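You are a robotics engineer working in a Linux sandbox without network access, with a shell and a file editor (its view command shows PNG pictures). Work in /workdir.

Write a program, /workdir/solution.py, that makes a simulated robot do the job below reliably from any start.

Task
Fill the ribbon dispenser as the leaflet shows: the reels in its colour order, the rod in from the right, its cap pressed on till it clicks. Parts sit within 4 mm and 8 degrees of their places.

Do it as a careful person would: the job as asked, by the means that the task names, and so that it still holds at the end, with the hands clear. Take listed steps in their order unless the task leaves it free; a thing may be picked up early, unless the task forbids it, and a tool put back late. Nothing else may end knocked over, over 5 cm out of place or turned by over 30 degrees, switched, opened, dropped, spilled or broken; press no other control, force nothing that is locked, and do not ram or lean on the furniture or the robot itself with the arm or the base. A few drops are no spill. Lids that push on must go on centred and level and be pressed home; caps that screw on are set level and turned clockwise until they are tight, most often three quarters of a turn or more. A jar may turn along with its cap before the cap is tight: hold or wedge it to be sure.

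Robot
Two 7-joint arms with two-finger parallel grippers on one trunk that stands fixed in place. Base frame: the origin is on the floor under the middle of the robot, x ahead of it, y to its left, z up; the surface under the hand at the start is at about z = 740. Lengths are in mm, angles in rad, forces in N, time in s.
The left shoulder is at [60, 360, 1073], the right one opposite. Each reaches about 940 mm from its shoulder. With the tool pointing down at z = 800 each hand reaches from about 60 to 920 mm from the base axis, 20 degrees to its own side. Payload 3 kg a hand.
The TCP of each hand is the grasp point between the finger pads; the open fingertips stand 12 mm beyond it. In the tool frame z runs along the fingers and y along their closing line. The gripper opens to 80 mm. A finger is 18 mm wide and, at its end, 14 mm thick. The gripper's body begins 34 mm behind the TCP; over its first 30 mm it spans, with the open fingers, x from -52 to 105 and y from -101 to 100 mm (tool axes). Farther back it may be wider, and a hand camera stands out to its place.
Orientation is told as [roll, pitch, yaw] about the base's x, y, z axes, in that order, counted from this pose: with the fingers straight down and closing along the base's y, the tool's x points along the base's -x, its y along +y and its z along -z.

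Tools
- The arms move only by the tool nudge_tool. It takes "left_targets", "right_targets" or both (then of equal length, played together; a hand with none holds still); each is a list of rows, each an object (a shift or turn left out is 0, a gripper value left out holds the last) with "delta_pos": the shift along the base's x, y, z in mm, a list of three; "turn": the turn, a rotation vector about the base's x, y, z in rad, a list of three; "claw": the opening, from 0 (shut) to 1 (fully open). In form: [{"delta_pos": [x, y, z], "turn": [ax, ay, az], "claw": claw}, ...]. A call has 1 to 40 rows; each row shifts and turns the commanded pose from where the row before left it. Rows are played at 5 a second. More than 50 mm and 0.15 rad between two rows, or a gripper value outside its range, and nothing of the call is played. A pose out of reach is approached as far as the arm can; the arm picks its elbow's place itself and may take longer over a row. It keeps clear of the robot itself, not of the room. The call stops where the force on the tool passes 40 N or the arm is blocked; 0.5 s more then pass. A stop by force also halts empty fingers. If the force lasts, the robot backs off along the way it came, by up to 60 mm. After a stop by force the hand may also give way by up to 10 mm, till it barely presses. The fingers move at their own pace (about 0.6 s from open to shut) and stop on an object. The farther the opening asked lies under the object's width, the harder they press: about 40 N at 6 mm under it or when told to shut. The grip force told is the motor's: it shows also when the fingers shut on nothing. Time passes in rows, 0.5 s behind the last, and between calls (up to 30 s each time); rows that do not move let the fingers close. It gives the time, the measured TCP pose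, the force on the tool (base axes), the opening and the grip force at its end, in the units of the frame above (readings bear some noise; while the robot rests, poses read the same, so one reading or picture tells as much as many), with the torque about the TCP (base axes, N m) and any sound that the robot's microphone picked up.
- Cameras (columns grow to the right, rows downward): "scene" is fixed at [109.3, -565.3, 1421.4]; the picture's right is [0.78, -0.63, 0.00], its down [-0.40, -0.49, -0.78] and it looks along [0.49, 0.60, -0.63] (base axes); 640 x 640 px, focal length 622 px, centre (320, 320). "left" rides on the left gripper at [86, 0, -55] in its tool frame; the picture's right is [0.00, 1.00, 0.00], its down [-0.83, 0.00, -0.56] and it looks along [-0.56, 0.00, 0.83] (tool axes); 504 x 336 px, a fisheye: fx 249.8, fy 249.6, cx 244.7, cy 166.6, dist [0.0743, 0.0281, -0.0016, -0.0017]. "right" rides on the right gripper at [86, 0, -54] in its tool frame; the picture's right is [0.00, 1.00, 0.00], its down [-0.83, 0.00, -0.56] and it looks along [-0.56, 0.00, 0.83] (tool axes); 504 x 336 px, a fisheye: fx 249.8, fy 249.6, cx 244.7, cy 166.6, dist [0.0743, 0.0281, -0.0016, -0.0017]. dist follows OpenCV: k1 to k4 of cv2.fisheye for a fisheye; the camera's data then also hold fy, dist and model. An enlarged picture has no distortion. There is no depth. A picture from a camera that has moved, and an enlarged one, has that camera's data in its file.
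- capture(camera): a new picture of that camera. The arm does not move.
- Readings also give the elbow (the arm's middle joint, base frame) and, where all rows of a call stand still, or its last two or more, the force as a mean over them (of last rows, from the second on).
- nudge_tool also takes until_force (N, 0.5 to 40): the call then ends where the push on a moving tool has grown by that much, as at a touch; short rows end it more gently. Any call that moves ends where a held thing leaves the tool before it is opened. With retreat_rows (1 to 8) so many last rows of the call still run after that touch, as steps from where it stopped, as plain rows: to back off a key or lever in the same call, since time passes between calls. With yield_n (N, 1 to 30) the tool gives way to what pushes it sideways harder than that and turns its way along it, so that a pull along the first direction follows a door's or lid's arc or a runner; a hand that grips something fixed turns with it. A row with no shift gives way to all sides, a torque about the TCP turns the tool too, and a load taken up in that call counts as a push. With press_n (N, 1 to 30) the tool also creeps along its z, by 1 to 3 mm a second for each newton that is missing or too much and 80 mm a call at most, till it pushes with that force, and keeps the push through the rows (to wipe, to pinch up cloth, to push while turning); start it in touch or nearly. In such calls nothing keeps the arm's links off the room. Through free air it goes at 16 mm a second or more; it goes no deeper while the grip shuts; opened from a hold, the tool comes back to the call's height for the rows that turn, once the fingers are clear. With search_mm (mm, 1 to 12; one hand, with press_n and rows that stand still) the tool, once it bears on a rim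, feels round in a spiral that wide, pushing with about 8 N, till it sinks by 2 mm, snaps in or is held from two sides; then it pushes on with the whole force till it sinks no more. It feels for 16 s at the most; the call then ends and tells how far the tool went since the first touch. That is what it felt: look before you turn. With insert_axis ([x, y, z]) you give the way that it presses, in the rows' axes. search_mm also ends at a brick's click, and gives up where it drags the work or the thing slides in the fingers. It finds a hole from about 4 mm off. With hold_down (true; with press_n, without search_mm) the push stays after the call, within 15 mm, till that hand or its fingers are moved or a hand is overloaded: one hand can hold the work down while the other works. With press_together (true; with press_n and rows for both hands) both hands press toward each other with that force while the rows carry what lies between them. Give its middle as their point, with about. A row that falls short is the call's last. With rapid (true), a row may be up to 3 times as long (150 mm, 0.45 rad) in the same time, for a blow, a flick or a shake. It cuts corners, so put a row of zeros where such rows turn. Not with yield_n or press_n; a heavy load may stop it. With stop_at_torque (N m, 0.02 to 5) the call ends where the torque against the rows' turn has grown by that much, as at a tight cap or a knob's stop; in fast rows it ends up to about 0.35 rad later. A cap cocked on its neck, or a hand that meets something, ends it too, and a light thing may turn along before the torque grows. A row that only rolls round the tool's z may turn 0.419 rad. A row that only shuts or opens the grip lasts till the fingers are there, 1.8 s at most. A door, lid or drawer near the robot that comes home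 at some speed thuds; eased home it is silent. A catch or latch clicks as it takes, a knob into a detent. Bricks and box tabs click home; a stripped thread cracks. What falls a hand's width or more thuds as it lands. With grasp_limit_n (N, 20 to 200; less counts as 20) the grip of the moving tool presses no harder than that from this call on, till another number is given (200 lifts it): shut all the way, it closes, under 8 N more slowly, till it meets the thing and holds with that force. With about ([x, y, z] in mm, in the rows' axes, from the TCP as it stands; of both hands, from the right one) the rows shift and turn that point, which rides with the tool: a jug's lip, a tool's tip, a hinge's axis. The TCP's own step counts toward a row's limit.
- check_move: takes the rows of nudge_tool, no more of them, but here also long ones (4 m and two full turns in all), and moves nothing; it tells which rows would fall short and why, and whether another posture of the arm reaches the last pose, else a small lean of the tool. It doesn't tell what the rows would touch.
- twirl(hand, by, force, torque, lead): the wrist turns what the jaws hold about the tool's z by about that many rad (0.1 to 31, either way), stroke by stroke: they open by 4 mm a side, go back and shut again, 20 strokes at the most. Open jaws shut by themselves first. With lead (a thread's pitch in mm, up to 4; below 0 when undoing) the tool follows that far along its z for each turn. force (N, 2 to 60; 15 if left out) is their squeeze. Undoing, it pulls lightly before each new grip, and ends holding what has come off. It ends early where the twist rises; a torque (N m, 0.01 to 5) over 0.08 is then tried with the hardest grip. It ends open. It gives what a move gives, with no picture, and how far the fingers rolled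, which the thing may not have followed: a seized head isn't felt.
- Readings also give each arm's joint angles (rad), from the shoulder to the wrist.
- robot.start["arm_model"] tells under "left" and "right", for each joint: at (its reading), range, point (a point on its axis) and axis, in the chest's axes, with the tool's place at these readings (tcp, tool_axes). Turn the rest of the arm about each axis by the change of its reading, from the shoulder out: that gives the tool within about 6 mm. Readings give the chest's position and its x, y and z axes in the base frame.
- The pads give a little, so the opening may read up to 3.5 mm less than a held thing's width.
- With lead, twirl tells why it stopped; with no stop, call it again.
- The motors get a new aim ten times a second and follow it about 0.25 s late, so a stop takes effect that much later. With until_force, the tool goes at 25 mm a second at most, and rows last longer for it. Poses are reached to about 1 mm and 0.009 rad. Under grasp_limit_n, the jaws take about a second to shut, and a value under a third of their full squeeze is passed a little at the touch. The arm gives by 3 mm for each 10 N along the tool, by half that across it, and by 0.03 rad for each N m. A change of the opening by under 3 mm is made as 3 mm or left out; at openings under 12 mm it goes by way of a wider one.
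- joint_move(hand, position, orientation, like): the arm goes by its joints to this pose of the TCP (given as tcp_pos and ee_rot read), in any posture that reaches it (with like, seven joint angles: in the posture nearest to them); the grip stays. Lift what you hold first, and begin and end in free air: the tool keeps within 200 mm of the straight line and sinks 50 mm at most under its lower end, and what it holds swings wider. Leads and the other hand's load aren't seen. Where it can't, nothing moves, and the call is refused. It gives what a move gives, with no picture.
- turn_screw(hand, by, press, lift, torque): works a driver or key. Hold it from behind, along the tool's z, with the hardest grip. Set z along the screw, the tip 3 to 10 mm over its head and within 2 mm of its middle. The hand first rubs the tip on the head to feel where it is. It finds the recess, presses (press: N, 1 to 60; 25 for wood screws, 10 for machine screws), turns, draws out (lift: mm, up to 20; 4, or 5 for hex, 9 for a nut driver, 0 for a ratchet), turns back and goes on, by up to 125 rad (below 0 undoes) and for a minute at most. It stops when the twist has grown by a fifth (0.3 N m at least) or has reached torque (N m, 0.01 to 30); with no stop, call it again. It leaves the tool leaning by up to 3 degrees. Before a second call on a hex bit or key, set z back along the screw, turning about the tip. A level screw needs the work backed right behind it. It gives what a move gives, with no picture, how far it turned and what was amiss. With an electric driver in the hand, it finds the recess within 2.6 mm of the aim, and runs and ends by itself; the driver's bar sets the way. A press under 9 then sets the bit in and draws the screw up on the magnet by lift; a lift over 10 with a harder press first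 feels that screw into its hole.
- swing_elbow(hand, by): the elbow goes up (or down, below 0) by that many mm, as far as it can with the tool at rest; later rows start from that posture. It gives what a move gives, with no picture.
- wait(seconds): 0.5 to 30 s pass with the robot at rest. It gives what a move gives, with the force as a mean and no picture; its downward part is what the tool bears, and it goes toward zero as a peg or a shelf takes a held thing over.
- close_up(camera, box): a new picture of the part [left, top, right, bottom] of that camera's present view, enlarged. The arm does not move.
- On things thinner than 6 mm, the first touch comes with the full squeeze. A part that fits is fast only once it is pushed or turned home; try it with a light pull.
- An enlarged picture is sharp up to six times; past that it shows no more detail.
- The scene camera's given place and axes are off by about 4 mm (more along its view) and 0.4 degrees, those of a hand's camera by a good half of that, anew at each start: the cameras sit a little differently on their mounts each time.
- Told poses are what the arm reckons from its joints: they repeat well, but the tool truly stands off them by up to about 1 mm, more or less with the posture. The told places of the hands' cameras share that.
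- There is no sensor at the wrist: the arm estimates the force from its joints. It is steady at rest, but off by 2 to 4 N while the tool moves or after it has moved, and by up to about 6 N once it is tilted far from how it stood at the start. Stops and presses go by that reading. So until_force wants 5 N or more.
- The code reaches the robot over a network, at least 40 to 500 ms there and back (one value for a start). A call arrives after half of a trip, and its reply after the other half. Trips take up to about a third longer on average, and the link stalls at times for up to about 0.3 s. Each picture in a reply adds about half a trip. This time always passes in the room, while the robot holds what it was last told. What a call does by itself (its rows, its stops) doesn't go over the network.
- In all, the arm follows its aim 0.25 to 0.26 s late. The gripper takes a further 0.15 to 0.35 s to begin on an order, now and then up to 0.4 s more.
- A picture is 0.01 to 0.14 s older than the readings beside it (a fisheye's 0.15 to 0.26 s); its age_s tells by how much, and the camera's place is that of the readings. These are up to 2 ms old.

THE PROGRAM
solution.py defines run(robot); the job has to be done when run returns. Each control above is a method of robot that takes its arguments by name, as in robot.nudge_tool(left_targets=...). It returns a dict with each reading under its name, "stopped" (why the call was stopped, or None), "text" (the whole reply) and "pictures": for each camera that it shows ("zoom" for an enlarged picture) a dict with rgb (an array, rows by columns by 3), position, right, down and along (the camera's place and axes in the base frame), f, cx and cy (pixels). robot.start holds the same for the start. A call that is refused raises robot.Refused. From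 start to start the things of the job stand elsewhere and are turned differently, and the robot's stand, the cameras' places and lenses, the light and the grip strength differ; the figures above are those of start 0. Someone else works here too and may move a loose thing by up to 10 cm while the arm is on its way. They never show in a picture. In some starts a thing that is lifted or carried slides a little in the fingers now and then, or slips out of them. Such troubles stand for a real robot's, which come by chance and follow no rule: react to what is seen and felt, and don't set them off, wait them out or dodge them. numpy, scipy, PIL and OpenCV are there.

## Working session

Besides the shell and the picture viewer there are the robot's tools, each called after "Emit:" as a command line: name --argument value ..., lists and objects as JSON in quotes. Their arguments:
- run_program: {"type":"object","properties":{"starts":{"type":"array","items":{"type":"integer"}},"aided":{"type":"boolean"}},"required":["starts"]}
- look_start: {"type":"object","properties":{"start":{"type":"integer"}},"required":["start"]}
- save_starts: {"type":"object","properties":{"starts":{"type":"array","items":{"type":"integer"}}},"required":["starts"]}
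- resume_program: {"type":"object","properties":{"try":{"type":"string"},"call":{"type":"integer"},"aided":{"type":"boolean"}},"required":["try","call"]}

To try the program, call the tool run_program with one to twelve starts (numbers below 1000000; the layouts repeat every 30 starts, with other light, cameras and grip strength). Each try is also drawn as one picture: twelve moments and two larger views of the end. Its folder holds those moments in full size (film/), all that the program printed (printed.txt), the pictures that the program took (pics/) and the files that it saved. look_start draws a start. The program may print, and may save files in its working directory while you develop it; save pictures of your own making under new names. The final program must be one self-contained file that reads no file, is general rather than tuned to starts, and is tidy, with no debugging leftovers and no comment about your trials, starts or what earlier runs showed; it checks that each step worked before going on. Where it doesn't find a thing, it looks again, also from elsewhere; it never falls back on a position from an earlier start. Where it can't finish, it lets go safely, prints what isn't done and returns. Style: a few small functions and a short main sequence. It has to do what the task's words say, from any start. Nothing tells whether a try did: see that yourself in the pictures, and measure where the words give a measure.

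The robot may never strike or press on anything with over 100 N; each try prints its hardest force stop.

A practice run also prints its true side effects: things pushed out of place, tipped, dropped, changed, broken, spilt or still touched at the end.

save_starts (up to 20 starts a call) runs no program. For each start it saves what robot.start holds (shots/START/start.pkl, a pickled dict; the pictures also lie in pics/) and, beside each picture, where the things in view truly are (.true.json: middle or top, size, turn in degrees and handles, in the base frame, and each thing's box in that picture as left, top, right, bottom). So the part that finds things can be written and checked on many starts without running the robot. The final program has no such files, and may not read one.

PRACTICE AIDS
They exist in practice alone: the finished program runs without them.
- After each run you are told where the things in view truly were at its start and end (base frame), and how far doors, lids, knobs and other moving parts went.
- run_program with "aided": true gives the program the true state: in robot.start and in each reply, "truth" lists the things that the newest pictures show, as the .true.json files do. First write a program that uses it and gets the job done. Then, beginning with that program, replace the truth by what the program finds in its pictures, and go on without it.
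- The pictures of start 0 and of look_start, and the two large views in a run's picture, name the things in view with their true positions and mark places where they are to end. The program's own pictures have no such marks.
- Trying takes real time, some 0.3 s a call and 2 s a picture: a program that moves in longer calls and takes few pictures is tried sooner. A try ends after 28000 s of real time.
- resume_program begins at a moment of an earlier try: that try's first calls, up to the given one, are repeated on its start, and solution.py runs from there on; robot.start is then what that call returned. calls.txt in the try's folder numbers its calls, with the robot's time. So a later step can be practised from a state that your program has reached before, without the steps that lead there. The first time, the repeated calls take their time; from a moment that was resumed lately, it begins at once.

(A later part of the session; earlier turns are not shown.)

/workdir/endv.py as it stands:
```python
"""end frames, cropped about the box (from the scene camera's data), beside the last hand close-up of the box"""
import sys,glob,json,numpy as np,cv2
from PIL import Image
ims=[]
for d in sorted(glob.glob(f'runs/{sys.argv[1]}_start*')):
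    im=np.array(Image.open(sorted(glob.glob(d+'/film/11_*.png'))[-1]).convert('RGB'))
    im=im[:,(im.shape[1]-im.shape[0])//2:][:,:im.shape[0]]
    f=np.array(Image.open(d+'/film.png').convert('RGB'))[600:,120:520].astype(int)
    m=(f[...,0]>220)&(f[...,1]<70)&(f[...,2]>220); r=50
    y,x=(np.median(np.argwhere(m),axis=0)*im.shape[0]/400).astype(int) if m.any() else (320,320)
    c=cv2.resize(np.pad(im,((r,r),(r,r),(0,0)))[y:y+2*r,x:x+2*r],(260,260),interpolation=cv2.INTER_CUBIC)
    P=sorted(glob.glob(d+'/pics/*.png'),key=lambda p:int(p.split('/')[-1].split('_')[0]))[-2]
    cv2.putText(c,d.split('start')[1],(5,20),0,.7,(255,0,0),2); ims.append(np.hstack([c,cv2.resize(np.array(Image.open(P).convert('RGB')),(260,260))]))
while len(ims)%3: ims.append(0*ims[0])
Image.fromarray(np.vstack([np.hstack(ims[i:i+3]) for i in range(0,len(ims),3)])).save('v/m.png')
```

Emit:
run_program --starts '[318,301,304,307,310,313,316,319,322,325,327,329]' --aided false

```text
start 318: the program ran to its end; ended at 1347 s after 694 calls; force stops 0; side effects: none; picture: runs/040_start318/film.png
truly, at the start (base frame, mm): divider middle [385.0, 255.0, 771.0], turned -90.0 degrees; divider middle [385.0, 213.0, 771.0], turned -90.0 degrees; divider middle [385.0, 171.0, 771.0], turned -90.0 degrees; divider middle [385.0, 129.0, 771.0], turned -90.0 degrees; ribbon reel middle [572.0, -277.0, 758.0], turned -84.0 degrees; ribbon reel middle [579.0, 128.0, 758.0], turned 101.0 degrees; ribbon reel middle [485.0, 235.0, 758.0], turned -90.0 degrees; ribbon reel middle [537.0, -156.0, 758.0], turned -39.0 degrees; ribbon reel middle [600.0, 322.0, 758.0], turned -28.0 degrees; wooden rod middle [385.0, -223.0, 764.0], turned -86.0 degrees; end cap middle [397.0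, 92.0, 757.0], turned 119.0 degrees; ribbon dispenser leaflet middle [746.0, -13.0, 873.0], turned -92.0 degrees; ribbon dispenser middle [510.0, -25.0, 775.0], turned -90.0 degrees; ribbon dispenser board middle [470.0, -25.0, 752.0], turned -90.0 degrees
truly, at the end (base frame, mm): divider middle [511.0, -66.0, 777.0], turned -90.0 degrees; divider middle [511.0, -38.0, 777.0], turned -90.0 degrees; divider middle [511.0, -11.0, 777.0], turned -90.0 degrees; divider middle [511.0, 17.0, 777.0], turned -90.0 degrees; ribbon reel middle [512.0, 30.0, 782.0], turned 180.0 degrees; ribbon reel middle [512.0, 1.0, 782.0], turned 179.0 degrees; ribbon reel middle [511.0, -23.0, 782.0], turned -180.0 degrees; ribbon reel middle [510.0, -52.0, 782.0], turned 180.0 degrees; ribbon reel middle [512.0, -79.0, 782.0], turned 0.0 degrees; wooden rod middle [511.0, -28.0, 781.0], turned 67.0 degrees; end cap middle [511.0, 60.0, 781.0], turned -180.0 degrees
Mishap: the red reel slipped from the fingers
Mishap: the red reel slipped from the fingers
The dispenser is filled: red, yellow, green, blue, pink

start 301: the program ran to its end; ended at 871 s after 570 calls; force stops 0; side effects: none; picture: runs/040_start301/film.png
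truly, at the start (base frame, mm): divider middle [485.0, 355.0, 771.0], turned -90.0 degrees; divider middle [485.0, 313.0, 771.0], turned -90.0 degrees; divider middle [485.0, 271.0, 771.0], turned -90.0 degrees; divider middle [485.0, 229.0, 771.0], turned -90.0 degrees; ribbon reel middle [646.0, -183.0, 758.0], turned 111.0 degrees; ribbon reel middle [681.0, 266.0, 758.0], turned -109.0 degrees; ribbon reel middle [549.0, 420.0, 758.0], turned 140.0 degrees; ribbon reel middle [642.0, -84.0, 758.0], turned 56.0 degrees; ribbon reel middle [682.0, 358.0, 758.0], turned -151.0 degrees; wooden rod middle [485.0, -123.0, 764.0], turned -87.0 degrees; end cap middle [466.0, 96.0, 757.0], turned -112.0 degrees; ribbon dispenser board middle [570.0, 75.0, 752.0], turned -90.0 degrees; ribbon dispenser middle [610.0, 75.0, 775.0], turned -90.0 degrees
truly, at the end (base frame, mm): divider middle [610.0, 34.0, 777.0], turned -90.0 degrees; divider middle [611.0, 62.0, 777.0], turned -90.0 degrees; divider middle [610.0, 89.0, 777.0], turned -90.0 degrees; divider middle [610.0, 117.0, 777.0], turned -90.0 degrees; ribbon reel middle [610.0, 130.0, 782.0], turned 0.0 degrees; ribbon reel middle [611.0, 103.0, 782.0], turned 0.0 degrees; ribbon reel middle [612.0, 74.0, 782.0], turned 0.0 degrees; ribbon reel middle [612.0, 49.0, 782.0], turned 0.0 degrees; ribbon reel middle [608.0, 21.0, 782.0], turned 0.0 degrees; wooden rod middle [610.0, 72.0, 781.0], turned 0.0 degrees; end cap middle [610.0, 160.0, 781.0], turned 0.0 degrees
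The dispenser is filled: red, yellow, green, blue, pink

start 304: the program ran to its end; ended at 1387 s after 727 calls; force stops 0; side effects: none; picture: runs/040_start304/film.png
truly, at the start (base frame, mm): divider middle [435.0, 305.0, 771.0], turned -90.0 degrees; divider middle [435.0, 263.0, 771.0], turned -90.0 degrees; divider middle [435.0, 221.0, 771.0], turned -90.0 degrees; divider middle [435.0, 179.0, 771.0], turned -90.0 degrees; ribbon reel middle [635.0, -245.0, 758.0], turned -90.0 degrees; ribbon reel middle [625.0, 195.0, 758.0], turned -90.0 degrees; ribbon reel middle [535.0, 285.0, 758.0], turned -90.0 degrees; ribbon reel middle [605.0, -102.0, 758.0], turned 38.0 degrees; ribbon reel middle [625.0, 295.0, 758.0], turned -90.0 degrees; wooden rod middle [435.0, -173.0, 764.0], turned -86.0 degrees; end cap middle [389.0, -23.0, 757.0], turned -177.0 degrees; ribbon dispenser middle [560.0, 25.0, 775.0], turned -90.0 degrees; ribbon dispenser board middle [520.0, 25.0, 752.0], turned -90.0 degrees; ribbon dispenser leaflet middle [810.0, -39.0, 873.0], turned -85.0 degrees
truly, at the end (base frame, mm): divider middle [562.0, -15.0, 777.0], turned -90.0 degrees; divider middle [561.0, 13.0, 777.0], turned -90.0 degrees; divider middle [561.0, 40.0, 777.0], turned -90.0 degrees; divider middle [562.0, 68.0, 777.0], turned -90.0 degrees; ribbon reel middle [560.0, 82.0, 782.0], turned -180.0 degrees; ribbon reel middle [563.0, 55.0, 782.0], turned -180.0 degrees; ribbon reel middle [563.0, 27.0, 782.0], turned 0.0 degrees; ribbon reel middle [561.0, -1.0, 782.0], turned -179.0 degrees; ribbon reel middle [560.0, -29.0, 782.0], turned 1.0 degrees; wooden rod middle [561.0, 23.0, 781.0], turned 0.0 degrees; end cap middle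 [561.0, 111.0, 781.0], turned 0.0 degrees
Mishap: the fingers missed the cap
Mishap: the cap has moved
Mishap: the cap has turned in the fingers
Mishap: the cap has turned in the fingers
Mishap: the cap has turned in the fingers
The dispenser is filled: red, yellow, green, blue, pink

start 307: the program ran to its end; ended at 1036 s after 618 calls; force stops 0; side effects: none; picture: runs/040_start307/film.png
truly, at the start (base frame, mm): divider middle [535.0, 155.0, 771.0], turned -90.0 degrees; divider middle [535.0, 113.0, 771.0], turned -90.0 degrees; divider middle [535.0, 71.0, 771.0], turned -90.0 degrees; divider middle [535.0, 29.0, 771.0], turned -90.0 degrees; ribbon reel middle [735.0, -395.0, 758.0], turned -90.0 degrees; ribbon reel middle [692.0, 34.0, 758.0], turned 25.0 degrees; ribbon reel middle [607.0, 233.0, 756.0], turned -168.0 degrees; ribbon reel middle [709.0, -263.0, 758.0], turned 37.0 degrees; ribbon reel middle [723.0, 215.0, 758.0], turned -105.0 degrees; wooden rod middle [535.0, -323.0, 764.0], turned -86.0 degrees; end cap middle [550.0, -64.0, 757.0], turned -153.0 degrees; ribbon dispenser board middle [620.0, -125.0, 752.0], turned -90.0 degrees; ribbon dispenser middle [660.0, -125.0, 775.0], turned -90.0 degrees
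truly, at the end (base frame, mm): divider middle [660.0, -166.0, 777.0], turned -89.0 degrees; divider middle [661.0, -138.0, 777.0], turned -90.0 degrees; divider middle [660.0, -111.0, 777.0], turned -90.0 degrees; divider middle [660.0, -83.0, 777.0], turned -90.0 degrees; ribbon reel middle [658.0, -69.0, 782.0], turned 0.0 degrees; ribbon reel middle [661.0, -98.0, 782.0], turned -180.0 degrees; ribbon reel middle [660.0, -124.0, 782.0], turned -179.0 degrees; ribbon reel middle [662.0, -152.0, 782.0], turned -179.0 degrees; ribbon reel middle [662.0, -179.0, 782.0], turned 0.0 degrees; wooden rod middle [661.0, -127.0, 781.0], turned 0.0 degrees; end cap middle [660.0, -40.0, 781.0], turned 0.0 degrees
Mishap: the green reel has moved
The dispenser is filled: red, yellow, green, blue, pink

start 310: the program ran to its end; ended at 1041 s after 551 calls; force stops 0; side effects: none; picture: runs/040_start310/film.png
truly, at the start (base frame, mm): divider middle [435.0, 355.0, 771.0], turned -90.0 degrees; divider middle [435.0, 313.0, 771.0], turned -90.0 degrees; divider middle [435.0, 271.0, 771.0], turned -90.0 degrees; divider middle [435.0, 229.0, 771.0], turned -90.0 degrees; ribbon reel middle [595.0, -182.0, 758.0], turned 47.0 degrees; ribbon reel middle [619.0, 224.0, 758.0], turned -69.0 degrees; ribbon reel middle [486.0, 405.0, 758.0], turned 88.0 degrees; ribbon reel middle [647.0, 13.0, 758.0], turned -172.0 degrees; ribbon reel middle [607.0, 422.0, 758.0], turned 92.0 degrees; wooden rod middle [435.0, -123.0, 764.0], turned -87.0 degrees; end cap middle [374.0, 168.0, 757.0], turned 60.0 degrees; ribbon dispenser middle [560.0, 75.0, 775.0], turned -90.0 degrees; ribbon dispenser board middle [520.0, 75.0, 752.0], turned -90.0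 degrees; ribbon dispenser leaflet middle [847.0, 64.0, 873.0], turned -88.0 degrees
truly, at the end (base frame, mm): divider middle [567.0, 34.0, 777.0], turned -88.0 degrees; divider middle [566.0, 62.0, 777.0], turned -88.0 degrees; divider middle [565.0, 89.0, 777.0], turned -88.0 degrees; divider middle [564.0, 117.0, 777.0], turned -88.0 degrees; ribbon reel middle [563.0, 131.0, 782.0], turned 2.0 degrees; ribbon reel middle [565.0, 103.0, 782.0], turned 2.0 degrees; ribbon reel middle [564.0, 75.0, 782.0], turned -178.0 degrees; ribbon reel middle [566.0, 48.0, 782.0], turned 2.0 degrees; ribbon reel middle [565.0, 21.0, 782.0], turned 2.0 degrees; wooden rod middle [565.0, 72.0, 781.0], turned -178.0 degrees; end cap middle [562.0, 160.0, 781.0], turned 2.0 degrees
The dispenser is filled: red, yellow, green, blue, pink

start 313: the program ran to its end; ended at 973 s after 561 calls; force stops 0; side effects: none; picture: runs/040_start313/film.png
truly, at the start (base frame, mm): divider middle [535.0, 305.0, 771.0], turned -90.0 degrees; divider middle [535.0, 263.0, 771.0], turned -90.0 degrees; divider middle [535.0, 221.0, 771.0], turned -90.0 degrees; divider middle [535.0, 179.0, 771.0], turned -90.0 degrees; ribbon reel middle [735.0, -245.0, 758.0], turned -90.0 degrees; ribbon reel middle [756.0, 191.0, 758.0], turned 171.0 degrees; ribbon reel middle [635.0, 285.0, 758.0], turned -90.0 degrees; ribbon reel middle [740.0, -165.0, 758.0], turned 81.0 degrees; ribbon reel middle [739.0, 354.0, 758.0], turned -56.0 degrees; wooden rod middle [535.0, -173.0, 764.0], turned -86.0 degrees; end cap middle [479.0, 60.0, 757.0], turned 27.0 degrees; ribbon dispenser board middle [620.0, 25.0, 752.0], turned -90.0 degrees; ribbon dispenser middle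 [660.0, 25.0, 775.0], turned -90.0 degrees
truly, at the end (base frame, mm): divider middle [663.0, -19.0, 777.0], turned -89.0 degrees; divider middle [664.0, 9.0, 777.0], turned -89.0 degrees; divider middle [663.0, 36.0, 777.0], turned -89.0 degrees; divider middle [662.0, 64.0, 777.0], turned -89.0 degrees; ribbon reel middle [663.0, 78.0, 782.0], turned -179.0 degrees; ribbon reel middle [664.0, 50.0, 782.0], turned -179.0 degrees; ribbon reel middle [664.0, 23.0, 782.0], turned 1.0 degrees; ribbon reel middle [662.0, -4.0, 782.0], turned 0.0 degrees; ribbon reel middle [662.0, -33.0, 782.0], turned 0.0 degrees; wooden rod middle [663.0, 19.0, 781.0], turned 68.0 degrees; end cap middle [661.0, 107.0, 781.0], turned -179.0 degrees
The dispenser is filled: red, yellow, green, blue, pink

start 316: the program ran to its end; ended at 861 s after 554 calls; force stops 0; side effects: none; picture: runs/040_start316/film.png
truly, at the start (base frame, mm): divider middle [585.0, 205.0, 771.0], turned -90.0 degrees; divider middle [585.0, 163.0, 771.0], turned -90.0 degrees; divider middle [585.0, 121.0, 771.0], turned -90.0 degrees; divider middle [585.0, 79.0, 771.0], turned -90.0 degrees; ribbon reel middle [785.0, -345.0, 758.0], turned -90.0 degrees; ribbon reel middle [802.0, 72.0, 758.0], turned -172.0 degrees; ribbon reel middle [703.0, 203.0, 758.0], turned 151.0 degrees; ribbon reel middle [738.0, -227.0, 758.0], turned -154.0 degrees; ribbon reel middle [827.0, 207.0, 756.0], turned 38.0 degrees; wooden rod middle [585.0, -273.0, 764.0], turned -85.0 degrees; end cap middle [603.0, -121.0, 757.0], turned 4.0 degrees; ribbon dispenser middle [710.0, -75.0, 775.0], turned -90.0 degrees; ribbon dispenser board middle [670.0, -75.0, 752.0], turned -90.0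 degrees; ribbon dispenser leaflet middle [973.0, -125.0, 873.0], turned -86.0 degrees
truly, at the end (base frame, mm): divider middle [707.0, -115.0, 777.0], turned -91.0 degrees; divider middle [707.0, -87.0, 777.0], turned -91.0 degrees; divider middle [708.0, -60.0, 777.0], turned -91.0 degrees; divider middle [708.0, -32.0, 777.0], turned -91.0 degrees; ribbon reel middle [707.0, -19.0, 782.0], turned 179.0 degrees; ribbon reel middle [708.0, -47.0, 782.0], turned -1.0 degrees; ribbon reel middle [709.0, -74.0, 782.0], turned 179.0 degrees; ribbon reel middle [709.0, -101.0, 782.0], turned -1.0 degrees; ribbon reel middle [707.0, -128.0, 782.0], turned 179.0 degrees; wooden rod middle [707.0, -77.0, 781.0], turned -1.0 degrees; end cap middle [709.0, 11.0, 781.0], turned 179.0 degrees
The dispenser is filled: red, yellow, green, blue, pink

start 319: the program ran to its end; ended at 957 s after 556 calls; force stops 0; side effects: none; picture: runs/040_start319/film.png
truly, at the start (base frame, mm): divider middle [535.0, 305.0, 771.0], turned -90.0 degrees; divider middle [535.0, 263.0, 771.0], turned -90.0 degrees; divider middle [535.0, 221.0, 771.0], turned -90.0 degrees; divider middle [535.0, 179.0, 771.0], turned -90.0 degrees; ribbon reel middle [735.0, -245.0, 758.0], turned -90.0 degrees; ribbon reel middle [711.0, 232.0, 758.0], turned -108.0 degrees; ribbon reel middle [595.0, 379.0, 757.0], turned -103.0 degrees; ribbon reel middle [697.0, -123.0, 758.0], turned 47.0 degrees; ribbon reel middle [706.0, 367.0, 758.0], turned -85.0 degrees; wooden rod middle [535.0, -173.0, 764.0], turned -87.0 degrees; end cap middle [548.0, 94.0, 757.0], turned -131.0 degrees; ribbon dispenser middle [660.0, 25.0, 775.0], turned -90.0 degrees; ribbon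 dispenser board middle [620.0, 25.0, 752.0], turned -90.0 degrees; ribbon dispenser leaflet middle [913.0, 58.0, 873.0], turned -97.0 degrees
truly, at the end (base frame, mm): divider middle [661.0, -14.0, 777.0], turned -89.0 degrees; divider middle [661.0, 14.0, 777.0], turned -89.0 degrees; divider middle [661.0, 41.0, 777.0], turned -89.0 degrees; divider middle [661.0, 69.0, 777.0], turned -90.0 degrees; ribbon reel middle [662.0, 83.0, 782.0], turned -179.0 degrees; ribbon reel middle [662.0, 55.0, 782.0], turned 0.0 degrees; ribbon reel middle [660.0, 27.0, 782.0], turned -180.0 degrees; ribbon reel middle [662.0, 0.0, 782.0], turned 1.0 degrees; ribbon reel middle [661.0, -28.0, 782.0], turned 0.0 degrees; wooden rod middle [662.0, 24.0, 781.0], turned 1.0 degrees; end cap middle [661.0, 112.0, 781.0], turned 1.0 degrees
The dispenser is filled: red, yellow, green, blue, pink

start 322: the program ran to its end; ended at 1301 s after 718 calls; force stops 0; side effects: none; picture: runs/040_start322/film.png
truly, at the start (base frame, mm): divider middle [585.0, 305.0, 771.0], turned -90.0 degrees; divider middle [585.0, 263.0, 771.0], turned -90.0 degrees; divider middle [585.0, 221.0, 771.0], turned -90.0 degrees; divider middle [585.0, 179.0, 771.0], turned -90.0 degrees; ribbon reel middle [753.0, -243.0, 758.0], turned 24.0 degrees; ribbon reel middle [751.0, 189.0, 758.0], turned 167.0 degrees; ribbon reel middle [630.0, 371.0, 758.0], turned 20.0 degrees; ribbon reel middle [770.0, -153.0, 758.0], turned -57.0 degrees; ribbon reel middle [775.0, 295.0, 758.0], turned -90.0 degrees; wooden rod middle [585.0, -173.0, 764.0], turned -87.0 degrees; end cap middle [522.0, 38.0, 757.0], turned 129.0 degrees; ribbon dispenser board middle [670.0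, 25.0, 752.0], turned -90.0 degrees; ribbon dispenser middle [710.0, 25.0, 775.0], turned -90.0 degrees
truly, at the end (base frame, mm): divider middle [705.0, -14.0, 777.0], turned -92.0 degrees; divider middle [706.0, 13.0, 777.0], turned -92.0 degrees; divider middle [707.0, 40.0, 777.0], turned -92.0 degrees; divider middle [708.0, 68.0, 777.0], turned -92.0 degrees; ribbon reel middle [709.0, 82.0, 782.0], turned -2.0 degrees; ribbon reel middle [708.0, 53.0, 782.0], turned -2.0 degrees; ribbon reel middle [705.0, 26.0, 782.0], turned 178.0 degrees; ribbon reel middle [706.0, 0.0, 782.0], turned 178.0 degrees; ribbon reel middle [705.0, -28.0, 782.0], turned -2.0 degrees; wooden rod middle [706.0, 23.0, 781.0], turned 158.0 degrees; end cap middle [710.0, 110.0, 781.0], turned -2.0 degrees
Mishap: the yellow reel slipped from the fingers
Mishap: the cap slipped from the fingers
Mishap: the fingers missed the cap
Mishap: the fingers missed the cap
Mishap: the cap has turned in the fingers
The dispenser is filled: red, yellow, green, blue, pink

start 325: the program ran to its end; ended at 945 s after 566 calls; force stops 0; side effects: none; picture: runs/040_start325/film.png
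truly, at the start (base frame, mm): divider middle [585.0, 305.0, 771.0], turned -90.0 degrees; divider middle [585.0, 263.0, 771.0], turned -90.0 degrees; divider middle [585.0, 221.0, 771.0], turned -90.0 degrees; divider middle [585.0, 179.0, 771.0], turned -90.0 degrees; ribbon reel middle [815.0, -240.0, 758.0], turned 3.0 degrees; ribbon reel middle [775.0, 195.0, 758.0], turned -90.0 degrees; ribbon reel middle [700.0, 329.0, 758.0], turned -91.0 degrees; ribbon reel middle [810.0, -62.0, 758.0], turned -83.0 degrees; ribbon reel middle [822.0, 380.0, 756.0], turned -168.0 degrees; wooden rod middle [585.0, -173.0, 764.0], turned -85.0 degrees; end cap middle [543.0, 67.0, 757.0], turned 33.0 degrees; ribbon dispenser board middle [670.0, 25.0, 752.0], turned -90.0 degrees; ribbon dispenser middle [710.0, 25.0, 775.0], turned -90.0 degrees
truly, at the end (base frame, mm): divider middle [707.0, -13.0, 777.0], turned -92.0 degrees; divider middle [708.0, 14.0, 777.0], turned -92.0 degrees; divider middle [708.0, 42.0, 777.0], turned -92.0 degrees; divider middle [709.0, 70.0, 777.0], turned -92.0 degrees; ribbon reel middle [709.0, 85.0, 782.0], turned -2.0 degrees; ribbon reel middle [709.0, 56.0, 782.0], turned -2.0 degrees; ribbon reel middle [708.0, 29.0, 782.0], turned -2.0 degrees; ribbon reel middle [705.0, 1.0, 782.0], turned 179.0 degrees; ribbon reel middle [705.0, -26.0, 782.0], turned 178.0 degrees; wooden rod middle [708.0, 25.0, 781.0], turned 178.0 degrees; end cap middle [711.0, 112.0, 781.0], turned 178.0 degrees
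The dispenser is filled: red, yellow, green, blue, pink

start 327: the program ran to its end; ended at 903 s after 573 calls; force stops 0; side effects: none; picture: runs/040_start327/film.png
truly, at the start (base frame, mm): divider middle [435.0, 355.0, 771.0], turned -90.0 degrees; divider middle [435.0, 313.0, 771.0], turned -90.0 degrees; divider middle [435.0, 271.0, 771.0], turned -90.0 degrees; divider middle [435.0, 229.0, 771.0], turned -90.0 degrees; ribbon reel middle [685.0, -188.0, 755.0], turned 179.0 degrees; ribbon reel middle [630.0, 207.0, 758.0], turned 47.0 degrees; ribbon reel middle [535.0, 335.0, 758.0], turned -90.0 degrees; ribbon reel middle [613.0, -90.0, 758.0], turned -11.0 degrees; ribbon reel middle [622.0, 364.0, 758.0], turned -150.0 degrees; wooden rod middle [435.0, -123.0, 764.0], turned -86.0 degrees; end cap middle [490.0, -32.0, 757.0], turned 53.0 degrees; ribbon dispenser middle [560.0, 75.0, 775.0], turned -90.0 degrees; ribbon dispenser board middle [520.0, 75.0, 752.0], turned -90.0 degrees; ribbon dispenser leaflet middle [818.0, 201.0, 873.0], turned -97.0 degrees
truly, at the end (base frame, mm): divider middle [564.0, 34.0, 777.0], turned -89.0 degrees; divider middle [564.0, 62.0, 777.0], turned -89.0 degrees; divider middle [564.0, 89.0, 777.0], turned -89.0 degrees; divider middle [563.0, 117.0, 777.0], turned -89.0 degrees; ribbon reel middle [564.0, 131.0, 782.0], turned -179.0 degrees; ribbon reel middle [563.0, 102.0, 782.0], turned -179.0 degrees; ribbon reel middle [565.0, 75.0, 782.0], turned -179.0 degrees; ribbon reel middle [565.0, 47.0, 782.0], turned -180.0 degrees; ribbon reel middle [562.0, 22.0, 782.0], turned 1.0 degrees; wooden rod middle [564.0, 72.0, 781.0], turned 17.0 degrees; end cap middle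 [563.0, 160.0, 781.0], turned -179.0 degrees; ribbon dispenser leaflet middle [818.0, 201.0, 873.0], turned -97.0 degrees
The dispenser is filled: red, yellow, green, blue, pink

start 329: the program ran to its end; ended at 957 s after 623 calls; force stops 0; side effects: none; picture: runs/040_start329/film.png
truly, at the start (base frame, mm): divider middle [585.0, 305.0, 771.0], turned -90.0 degrees; divider middle [585.0, 263.0, 771.0], turned -90.0 degrees; divider middle [585.0, 221.0, 771.0], turned -90.0 degrees; divider middle [585.0, 179.0, 771.0], turned -90.0 degrees; ribbon reel middle [815.0, -235.0, 758.0], turned 73.0 degrees; ribbon reel middle [754.0, 204.0, 758.0], turned 50.0 degrees; ribbon reel middle [685.0, 285.0, 758.0], turned -90.0 degrees; ribbon reel middle [805.0, -86.0, 758.0], turned 162.0 degrees; ribbon reel middle [735.0, 385.0, 756.0], turned 125.0 degrees; wooden rod middle [585.0, -173.0, 764.0], turned -86.0 degrees; end cap middle [546.0, 8.0, 757.0], turned -108.0 degrees; ribbon dispenser middle [710.0, 25.0, 775.0], turned -90.0 degrees; ribbon dispenser board middle [670.0, 25.0, 752.0], turned -90.0 degrees
truly, at the end (base frame, mm): divider middle [711.0, -16.0, 777.0], turned -91.0 degrees; divider middle [711.0, 12.0, 777.0], turned -90.0 degrees; divider middle [711.0, 39.0, 777.0], turned -90.0 degrees; divider middle [712.0, 67.0, 777.0], turned -90.0 degrees; ribbon reel middle [712.0, 80.0, 782.0], turned 0.0 degrees; ribbon reel middle [713.0, 52.0, 782.0], turned 180.0 degrees; ribbon reel middle [710.0, 25.0, 782.0], turned -1.0 degrees; ribbon reel middle [712.0, -1.0, 782.0], turned 0.0 degrees; ribbon reel middle [711.0, -28.0, 782.0], turned 179.0 degrees; wooden rod middle [712.0, 21.0, 781.0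], turned 0.0 degrees; end cap middle [713.0, 109.0, 781.0], turned 0.0 degrees
Mishap: the green reel has moved
The dispenser is filled: red, yellow, green, blue, pink
```

```bash
cd /workdir && md5sum solution.py final.py && python3 endv.py 040 && ls -la v/m.png && ls
```

```text
8f416bb8a19a933553d3a341b4720c1c  solution.py
8f416bb8a19a933553d3a341b4720c1c  final.py
-rw-r--r-- 1 agent agent 2022244 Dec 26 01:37 v/m.png
build.sh
c1.py
d1.py
dev.py
e1.py
e2.py
e3.py
e4.py
ed.py
endv.py
final.py
g1.py
g2.py
g3.py
lay.py
lay2.py
lib0.py
mats.pkl
mont.py
mounts.pkl
ov.py
pics
runs
shots
solution.py
src
start0
t1.py
t10.py
t11.py
t12.py
t13.py
t14.py
t15.py
t16.py
t17.py
t18.py
t19.py
t2.py
t20.py
t21.py
t22.py
t23.py
t24.py
t25.py
t26.py
t27.py
t28.py
t29.py
t3.py
t30.py
t30b.py
t31.py
t32.py
t33.py
t34.py
t35.py
t4.py
t5.py
t6.py
t7.py
t8.py
t9.py
v
vt.py
w1.py
w2.py
x1.npy
x2.py
```

```bash
cd /workdir && sed -n 1,420p solution.py
```

```text
"""Fills the ribbon dispenser: dividers, reels in the leaflet's order, rod, cap.

Lengths are in mm and angles in degrees; a pose is a 4 x 4 matrix in the base frame.
Things are found by fitting their edges to the pictures of the hands' cameras.
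"""
from contextlib import suppress
from itertools import chain, islice, permutations, product

import cv2
import numpy as np
from numpy.linalg import inv, norm
from scipy.ndimage import gaussian_filter1d, grey_dilation, map_coordinates
from scipy.optimize import least_squares
from scipy.spatial import ConvexHull
from scipy.spatial.transform import Rotation


# ---------------------------------------------------------------- geometry

def frame(x=0, y=0, z=0, yaw=0, tilt=0, roll=0):
    pose = np.eye(4)
    pose[:3, :3] = Rotation.from_euler('xyz', [roll, tilt, yaw], degrees=True).as_matrix()
    pose[:3, 3] = x, y, z
    return pose


def figures(pose):
    """The six numbers from which frame makes this pose."""
    turns = np.arctan2(pose[1, 0], pose[0, 0]), -np.arcsin(np.clip(pose[2, 0], -1, 1)), np.arctan2(*pose[2, 1:3])
    return np.r_[pose[:3, 3], np.degrees(turns)]


def steps(start, end, pace):
    """Poses on the way from start to end, at most pace mm and a sixth as many degrees apart."""
    a, b = figures(start), figures(end)
    count = 1 + int(max(norm(b[:3] - a[:3]), 6 * norm(b[3:] - a[3:])) / pace)
    return [frame(*values) for values in np.linspace(a, b, count + 1)[1:]]


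def carried(pose, points):
    return np.asarray(points, float) @ pose[:3, :3].T + pose[:3, 3]


def unit(vectors):
    return vectors / (norm(vectors, axis=-1, keepdims=True) + 1e-9)


def nudged(pose, step, axes=np.eye(3)):
    """The pose shifted by step[:3] and turned about its origin by step[3:], in these axes."""
    result = pose.copy()
    result[:3, 3] += axes @ step[:3]
    if len(step) > 3:
        result[:3, :3] = Rotation.from_rotvec(axes @ step[3:], degrees=True).as_matrix() @ pose[:3, :3]
    return result


def aligned(pose, axis):
    """The pose turned the shortest way so that its y axis lies along this one."""
    normal = np.cross(pose[:3, 1], axis)
    return nudged(pose, np.r_[0, 0, 0, unit(normal) * np.degrees(np.arctan2(norm(normal), pose[:3, 1] @ axis))])


def levelled(pose):
    """The pose with its y axis made exactly upright or level, if it nearly is."""
    axis = unit(pose[:3, 1] * ((0, 0, 1) if abs(pose[2, 1]) > .7 else (1, 1, 0)))
    return aligned(pose, axis) if axis @ pose[:3, 1] > .99 else pose


def unspun(pose):
    """The pose turned about its y axis so that its x axis is level."""
    x, y, z = pose[:3, 1]
    return frame(*pose[:3, 3], np.degrees(np.arctan2(-x, y)), 0, np.degrees(np.arctan2(z, np.hypot(x, y))))


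def block(xs, ys, zs):
    return np.array(list(product(xs, ys, zs)), float)


def lathed(*profile):
    """Corners of a round piece about the y axis, from (y, radius) pairs."""
    turns = np.radians(np.arange(0, 360, 10))
    return np.array([(1.003 * r * np.cos(t), y, 1.003 * r * np.sin(t)) for y, r in profile for t in turns])


def ring(y, radius, facing, z=0):
    """Edge points of a hole or a printed circle on a face that looks along y."""
    turns = np.radians(np.arange(0, 360, 20))
    normal = (0, facing, 0)
    return [((radius * np.cos(t), y, z + radius * np.sin(t)), (-radius * np.sin(t) / 3, 0, radius * np.cos(t) / 3),
             normal, normal) for t in turns]


class Shape:
    """A union of convex pieces, with points along its edges and the two face normals at each."""

    def __init__(self, pieces, rings=(), spacing=4, least=1, grain=3):
        hulls = [ConvexHull(corners) for corners in pieces]
        self.planes = [np.unique(hull.equations.round(5), axis=0) for hull in hulls]
        rows = list(rings)
        for index, hull in enumerate(hulls):
            others = self.planes[:index] + self.planes[index + 1:]
            rows += [row for row in self.edges(hull, spacing, least)
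                     if not any((p[:, :3] @ row[0] + p[:, 3]).max() < .05 for p in others)]
        self.points, self.strokes, self.first, self.second = np.array(rows, float).transpose(1, 0, 2)
        self.sharp = (self.first * self.second).sum(1) < .85
        self.sharp[:len(rings)] = True
        self.pieces, self.corners, self.grain = pieces, np.vstack(pieces), grain
        self.middle = (self.corners.min(0) + self.corners.max(0)) / 2
        self.radius = norm(self.corners - self.middle, axis=1).max()

    @staticmethod
    def edges(hull, spacing, least):
        for i, neighbours in enumerate(hull.neighbors):
            for j in neighbours[neighbours > i]:
                first, second = hull.equations[[i, j], :3]
                if first @ second < .9999:
                    a, b = hull.points[np.intersect1d(hull.simplices[i], hull.simplices[j])]
                    count = max(least, round(norm(b - a) / spacing))
                    for k in range(count):
                        yield a + (b - a) * (k + .5) / count, (b - a) / count, first, second

    def distance(self, points):
        """How far points (in the shape's frame) are outside it; below 0 inside."""
        return np.min([(points @ p[:, :3].T + p[:, 3]).max(-1) for p in self.planes], axis=0)

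    def hides(self, points, eye, margin):
        """Which points the shape, grown by margin, hides from the eye (all in its frame)."""
        hidden = np.zeros(len(points), bool)
        for planes in self.planes:
            start = points @ planes[:, :3].T + planes[:, 3] - margin
            slope = (eye - points) @ planes[:, :3].T + 1e-9
            enter = np.where(slope < 0, -start / slope, 0).max(1)
            hidden |= np.maximum(enter, 0) < np.where(slope > 0, -start / slope, 1).min(1)
        return hidden

    def seen_from(self, eye):
        """Indices of the edge points that show from the eye, and which of them are outline."""
        rays = eye - self.points
        first, second = (self.first * rays).sum(1) > 0, (self.second * rays).sum(1) > 0
        shown = np.flatnonzero((first != second) | (first & second & self.sharp))
        shown = shown[~self.hides(self.points[shown], eye, -.1)]
        return shown, (first != second)[shown]


def apart(shape, pose, other):
    """How far the shape at one pose sticks out of itself at the other."""
    return shape.distance(carried(inv(other) @ pose, shape.corners)).max()


def clear(bodies, others, margin):
    """Whether all (shape, pose) pairs of one list keep this far from those of the other."""
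    for (a, here), (b, there) in product(bodies, others):
        between = inv(there) @ here
        if b.distance(carried(between, a.middle)) < a.radius + margin and (
                b.distance(carried(between, a.points)).min() < margin
                or a.distance(carried(inv(between), b.points)).min() < margin):
            return False
    return True


# ---------------------------------------------------------------- the kit and the hand
# Each part's y axis is the rod's direction when it sits in the box, whose origin is under its floor.

TABLE_HEIGHT, MAT_HEIGHT = 740, 748
WALL, AXLE = 75.1, 34
SLOTS = [frame(-.5, y, 29.5) for y in (41.25, 13.75, -13.75, -41.25)]
BAYS = [frame(y=y, z=AXLE) for y in (55, 27.5, 0, -27.5, -55)]

BOX = Shape([block((-37, 37), (s * (WALL - 8), s * WALL), (0, 54)) for s in (1, -1)]
            + [block(xs, (8 - WALL, WALL - 8), (0, z)) for xs, z in (((-37, -29), 26), ((-29, 29), 6), ((29, 37), 42))],
            [row for s in (1, -1) for row in ring(s * WALL, 5, s, AXLE) + ring(s * (WALL - 8), 5, -s, AXLE)],
            spacing=6, grain=5)
DIVIDER = Shape([np.vstack([block((-x, x), (-2.04, 2.04), (z,))
                            for x, z in ((30.5, -23.5), (32, -22), (32, 14.7), (24, 23.5))])],
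                ring(2, 6, 1, 4.5) + ring(-2, 6, -1, 4.5), least=5)
REEL = Shape([lathed((-10, 28), (-8.5, 28)), lathed((-8.5, 26.3), (8.5, 26.3)), lathed((8.5, 28), (10, 28))],
             [row for s in (1, -1) for r in (6.8, 12) for row in ring(10 * s, r, s)])
ROD = Shape([lathed((-9, 8), (-6, 11), (7, 11), (9, 9)), lathed((9, 4), (167, 4), (171, 2))], spacing=6)
CAP = Shape([lathed((-9, 11), (6, 11), (9, 8))], ring(-9, 4, -1))
RAILS = Shape([block((-25, 25), (-7, 7), (-23.5, -11.5))])
STANDS = Shape([block((-9, 9), (y - 4, y + 4), (-16, 1)) for y in (24, 145)])
LEAN = frame(tilt=31)
LEAFLET = Shape([np.vstack([carried(LEAN, block((0,), (-210, 210), (3, 312))), block((185,), (-200, 200), (0,))])],
                spacing=12, grain=9)
BANDS = [carried(LEAN, block((0,), np.arange(-3, 4) - 85 - 20.7 * k, np.arange(40, 65, 3))) for k in range(5)]

# A hand's frame has its origin at the TCP; with the fingers straight down its axes are the base's.
FINGERS = [Shape([np.vstack([block((-9, 9), (0, 14 * s), (-12, 8)), block((-11, 11), (4 * s, 27 * s), (34,))])])
           for s in (1, -1)]
PALM = Shape([np.vstack([block((-15, 15), (-102, 102), (34,)), block((-30, 30), (-102, 102), (100,))])], spacing=10)
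WRIST = Shape([block((28, 50.5), (-14, 14), (41.5, 90)), block((-105, -68), (-16, 16), (50, 90)),
               block((-55, 55), (-75, 75), (100, 240))], spacing=10)


def hand_bodies(hand, gap):
    """The shapes of a hand with their poses; its own camera sees all but the last."""
    return [(FINGERS[0], hand @ frame(y=gap / 2)), (FINGERS[1], hand @ frame(y=-gap / 2)), (PALM, hand), (WRIST, hand)]


# ---------------------------------------------------------------- pictures

# Hue and its range, then the ranges of saturation and brightness, all relative to the grey mat.
TINTS = {'red': (-4, 14, .52, 1, .3, 9), 'yellow': (46, 8, .5, 1, .8, 9), 'green': (141, 35, .22, 1, .1, 9),
         'blue': (221, 22, .33, 1, .1, 9), 'pink': (-12, 24, .16, .5, .9, 9), 'wood': (32, 10, .24, .85, .6, 9),
         'white': (0, 180, 0, .27, 1.05, 9), 'black': (0, 180, 0, .35, 0, .75), 'grey': (0, 180, 0, .2, .5, 1.7),
         'glaring wood': (52, 16, .19, .42, 2, 9)}
COLOURS = 'red', 'yellow', 'green', 'blue', 'pink'
SIDES = np.array([np.cos(np.arange(8) * np.pi / 4), np.sin(np.arange(8) * np.pi / 4)])


def tinted(colours, name):
    """How well white-balanced colours fit a tint, from 0 to 1."""
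    hue, spread, pale, rich, dark, bright = TINTS[name]
    row = np.float32(np.append(colours, (0, 0, 0))).reshape(1, -1, 3)
    h, s, v = cv2.cvtColor(row, cv2.COLOR_RGB2HSV)[0, :-1].T
    misfit = [(abs((h - hue + 180) % 360 - 180) - spread) / 6, (pale - s) / .08, (s - rich) / .08,
              (dark - v) / .3, (v - bright) / .3]
    fit = (1 - np.clip(np.max(misfit, axis=0), 0, 1)).reshape(np.shape(colours)[:-1])
    return np.maximum(fit, tinted(colours, 'glaring wood')) if name == 'wood' else fit


def filled(inner, outer, name):
    """How well the colours just inside an outline fit a tint; glossy black shows best against those outside."""
    if name == 'black':
        return np.clip((1 - inner.mean(-1) / (outer.mean(-1) + .01)) / .25, 0, 1)
    return tinted(inner, name)


class View:
    """A picture with its camera's pose, the bodies of the hand that took it, and the mat's colour."""

    def __init__(self, picture, mount=np.eye(4), grey=100, bodies=()):
        self.lens, self.bodies = picture, list(bodies)
        self.told = np.eye(4)
        self.told[:3] = np.column_stack([picture[key] for key in ('right', 'down', 'along', 'position')])
        self.told[:3, :3] = Rotation.from_matrix(self.told[:3, :3]).as_matrix()
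        self.camera = self.told @ mount
        self.eye = self.camera[:3, 3]
        self.image = cv2.GaussianBlur(np.float32(picture['rgb'] / grey), (0, 0), .6)

    def pixels(self, points):
        lens, local = self.lens, (points - self.eye) @ self.camera[:3, :3]
        flat = local[..., :2] / np.maximum(local[..., 2:], 1)
        if lens.get('model') == 'fisheye':
            radius = norm(flat, axis=-1, keepdims=True) + 1e-9
            theta = np.arctan(radius)
            flat = flat * theta * np.polyval([*lens['dist'][::-1], 1], theta ** 2) / radius
        return flat * (lens['f'], lens.get('fy', lens['f'])) + (lens['cx'] - .5, lens['cy'] - .5)

    def inside(self, pixels, border=3):
        return ((pixels > border) & (pixels < np.subtract(self.image.shape[1::-1], border + 1))).all(-1)

    def colours(self, pixels):
        count = pixels.size // 2
        rows = np.resize(np.float32(pixels), (count // 256 + 1, 256, 2))
        colours = cv2.remap(self.image, rows, None, cv2.INTER_LINEAR, borderMode=cv2.BORDER_REPLICATE)
        return colours.reshape(-1, 3)[:count].reshape(*pixels.shape[:-1], 3)

    def shows(self, points, bodies=()):
        """Which points are in the picture and hidden neither by the hand nor by these bodies."""
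        shown = self.inside(self.pixels(points))
        for shape, pose in [*self.bodies, *bodies]:
            back = inv(pose)
            shown[shown] = ~shape.hides(carried(back, points[shown]), carried(back, self.eye), 1)
        return shown

    def free_of(self, bodies):
        """A map of the picture that is 0 at its border, on the hand and on these bodies, else 1."""
        free = np.pad(np.ones(np.subtract(self.image.shape[:2], 4), np.uint8), 2)
        for shape, pose in [*self.bodies, *bodies]:
            for corners in shape.pieces:
                points = carried(pose, corners)
                points = points[(points - self.eye) @ self.camera[:3, 2] > 10]
                if len(points):
                    cv2.fillConvexPoly(free, cv2.convexHull(np.int32(self.pixels(points))), 0)
        return cv2.erode(free, np.ones((3, 3)))


class Edges:
    """The edge points of a shape at a pose that a view shows, with their normals in the picture."""

    def __init__(self, view, shape, tint, pose, bodies=(), sketch=False):
        index, outline = shape.seen_from(carried(inv(pose), view.eye))
        if sketch:
            shown = outline & (np.cumsum(outline) % (1 + outline.sum() // 48) == 0)
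        else:
            shown = view.shows(carried(pose, shape.points[index]), bodies)
        index, self.outline, self.share = index[shown], outline[shown], shown.sum() / max(len(shown), 1)
        self.view, self.tint, self.local = view, tint, shape.points[index]
        self.usable = self.outline.sum() >= 8
        points = carried(pose, self.local)
        self.pixels = view.pixels(points)
        strokes = view.pixels(points + .1 * shape.strokes[index] @ pose[:3, :3].T) - self.pixels
        self.along, self.lengths = unit(strokes), norm(strokes, axis=1) + 1e-6
        outward = view.pixels(points + .1 * (shape.first + shape.second)[index] @ pose[:3, :3].T) - self.pixels
        normals = self.along[:, ::-1] * (1, -1)
        self.normals = normals * np.where((normals * outward).sum(1) < 0, -1, 1)[:, None]
        self.scale = view.lens['f'] / norm(carried(pose, shape.middle) - view.eye)
        self.side = max(2, round(shape.grain * self.scale / 4))

    def scan(self, reach):
        """Every half pixel along each normal: the offset, the colour's slope and how like the shape's edge it is."""
        offsets = np.arange(-np.ceil(reach) - self.side, np.ceil(reach) + self.side + .1, .5)
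        line = self.pixels[:, None] + offsets[:, None] * self.normals[:, None]
        colours = np.mean([self.view.colours(line + k * self.along[:, None]) for k in (-1.5, 0, 1.5)], axis=0)
        slope = norm(gaussian_filter1d(colours, 1.4, axis=1, order=1, mode='nearest'), axis=2)
        peaks = (slope >= np.roll(slope, 1, 1)) & (slope > np.roll(slope, -1, 1)) & (abs(offsets) <= reach)
        inner, outer = np.roll(colours, 2 * self.side, 1), np.roll(colours, -2 * self.side, 1)
        contrast = np.minimum(10 * slope, norm(inner - outer, axis=2)) / (colours.mean(2) + .3)
        fill = np.where(self.outline[:, None], .4 + .6 * filled(inner, outer, self.tint), .8)
        return offsets, slope, peaks * fill * contrast / (contrast + .12)

    def match(self, reach):
        """Pairs each point with the likeliest edge of the picture within reach pixels."""
        offsets, slope, likeness = self.scan(reach)
        rows, best = np.arange(len(slope)), np.argmax(likeness * np.exp(-(offsets / reach) ** 2), axis=1)
        before, here, after = (slope[rows, best + k] for k in (-1, 0, 1))
        self.offset = offsets[best] + np.clip((after - before) / np.maximum(2 * here - before - after, 1e-6), -1, 1) / 4
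        self.found, self.strength = self.pixels + self.offset[:, None] * self.normals, likeness[rows, best]
        return self

    def misfit(self, pose):
        return ((self.view.pixels(carried(pose, self.local)) - self.pixels) * self.normals).sum(1)

    def slopes(self, pose, axes):
        """How many pixels each point moves along its normal for each of the pose's six steps."""
        return np.array([self.misfit(nudged(pose, step, axes)) - self.misfit(pose) for step in np.eye(6) * .01]) / .01

    def quality(self):
        """From 0 to 1: how many points lie on an edge of the picture, with the tint inside the outline."""
        if not self.usable:
            return 0
        tolerance = max(.8, .3 * self.scale)
        self.match(2 * tolerance)
        support = np.minimum(self.strength / np.where(self.outline, .6, .35), 1)
        support *= np.exp(-.5 * (self.offset / tolerance) ** 2)
        pixels, across = self.pixels[self.outline], 1.5 * self.side * self.normals[self.outline]
        inner, outer = self.view.colours(pixels - across), self.view.colours(pixels + across)
        return self.all_round(support) * (filled(inner, outer, self.tint).mean() * min(1, 3 * self.share)) ** .5

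    def all_round(self, values):
        """A mean of the points' values that is low unless they are good on every side of the shape."""
        sides = np.maximum(self.normals @ SIDES, 0) ** 4 * self.lengths[:, None] / self.lengths.sum()
        return np.exp(np.log((values @ sides + .002) / (sides.sum(0) + .005)).mean(-1))


def rough_step(edges, pose, spread, axes):
    """Searches the whole spread about the pose for the step that lays most points on edges."""
    slopes, random = edges.slopes(pose, axes), np.random.default_rng(0)
    sway = norm(slopes.T * spread, axis=1).mean()
    offsets, _, likeness = edges.scan(4 * sway + 2)
    steps = np.zeros((1, 6))
    for width in 1, .5, .25, .12, .06:
        blur = max(1, .3 * sway * width)
        near = np.exp(-.5 * (np.arange(-6 * blur, 6 * blur + 1) / 2 / blur) ** 2)
        field = grey_dilation(likeness, structure=near[None] - 1)
        steps = np.vstack([steps, random.choice(steps, 1200) + random.normal(size=(1200, 6)) * spread * width])
        columns = np.clip((steps @ slopes - offsets[0]) * 2 + .5, 0, len(offsets) - 1).astype(int)
        scores = field[np.arange(len(field)), columns].mean(1) - .004 * np.square(steps / spread).sum(1)
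        steps = steps[np.argsort(-scores)[:40]]
    return steps[0]


def refine(view, shape, tint, pose, spread, bodies=(), axes=np.eye(3)):
    """Fits a shape's edges to the view, within about spread of pose; gives the pose and its quality."""
    edges, prior = Edges(view, shape, tint, pose, bodies), np.diag(1 / np.square(spread))
    if not edges.usable:
        return pose, 0
    step = rough_step(edges, pose, np.array(spread), axes)
    for mm in 2.5, 1.5, 1, .7:
        here = nudged(pose, step, axes)
        edges = Edges(view, shape, tint, here, bodies)
        if not edges.usable:
            return pose, 0
        reach, slopes, change = max(1.5, mm * edges.scale), edges.slopes(here, axes), np.zeros(6)
        edges.match(reach)
        for _ in range(4):
            weighted = slopes * edges.strength ** 2 / (1 + (3 * (change @ slopes - edges.offset) / reach) ** 2)
            weighted *= 300 / len(edges.offset)
            change = np.linalg.solve(weighted @ slopes.T + prior, weighted @ edges.offset - prior @ step)
        step = step + change
    pose = nudged(pose, step, axes)
    return pose, Edges(view, shape, tint, pose, bodies).quality()


def looked_up(free, pixels):
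    return free[tuple(np.clip(np.int32(pixels[..., 1 - k] + .5), 0, free.shape[k] - 1) for k in (0, 1))] > 0


def outline_scores(view, free, shape, tint, pose, shifts):
    """For each shift of the pose, how well the tint fills the shape's outline and ends there."""
    edges = Edges(view, shape, tint, pose, sketch=True)
    pixels = view.pixels(shifts[:, None] + carried(pose, edges.local))
    across = edges.normals * shape.grain * edges.scale * .9
    inner, outer = view.colours(pixels - across), view.colours(pixels + across)
    contrast = np.clip(norm(inner - outer, axis=2) / (norm(inner + outer, axis=2) + .3) / .18, 0, 1)
    return edges.all_round(np.where(looked_up(free, pixels), filled(inner, outer, tint) * contrast, .2))


def distinct(shape, poses, grains):
    """The first six poses of a shape that differ by so many of its grains."""
    kept = []
    for pose in poses:
        if len(kept) < 6 and all(apart(shape, pose, other) > grains * shape.grain for other in kept):
            kept.append(pose)
    return kept


def guesses(view, free, shape, tint, rest, spots):
    """The likeliest poses of a shape on one of the spots, in a rest given as roll, height and range of yaw."""
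    (roll, height, span), square, found = rest, block((-1, 0, 1), (-1, 0, 1), (0,)), []
    places, rim = spots + (0, 0, height), .47 * np.ptp(shape.corners, axis=0) * (span <= 60 and not roll)
    around = view.pixels(places[:, None] + np.vstack([square * min(15, shape.radius / 3), square * rim]))
    places = places[(looked_up(free, around) * tinted(view.colours(around), tint)).sum(1) > 1.5]
    cells = np.unique(places[:, :2] // (20 * shape.grain), axis=0, return_inverse=True)[1].ravel()
    yaws = np.linspace(-span / 2, span / 2, 1 + 2 * int(span * shape.radius / shape.grain / 240))
    for cell, yaw in product(np.unique(cells), yaws):
        middle = places[cells == cell].mean(0)
        pose, shifts = frame(*middle, yaw, roll=roll) @ frame(*-shape.middle), places[cells == cell] - middle
        scores = outline_scores(view, free, shape, tint, pose, shifts)
```

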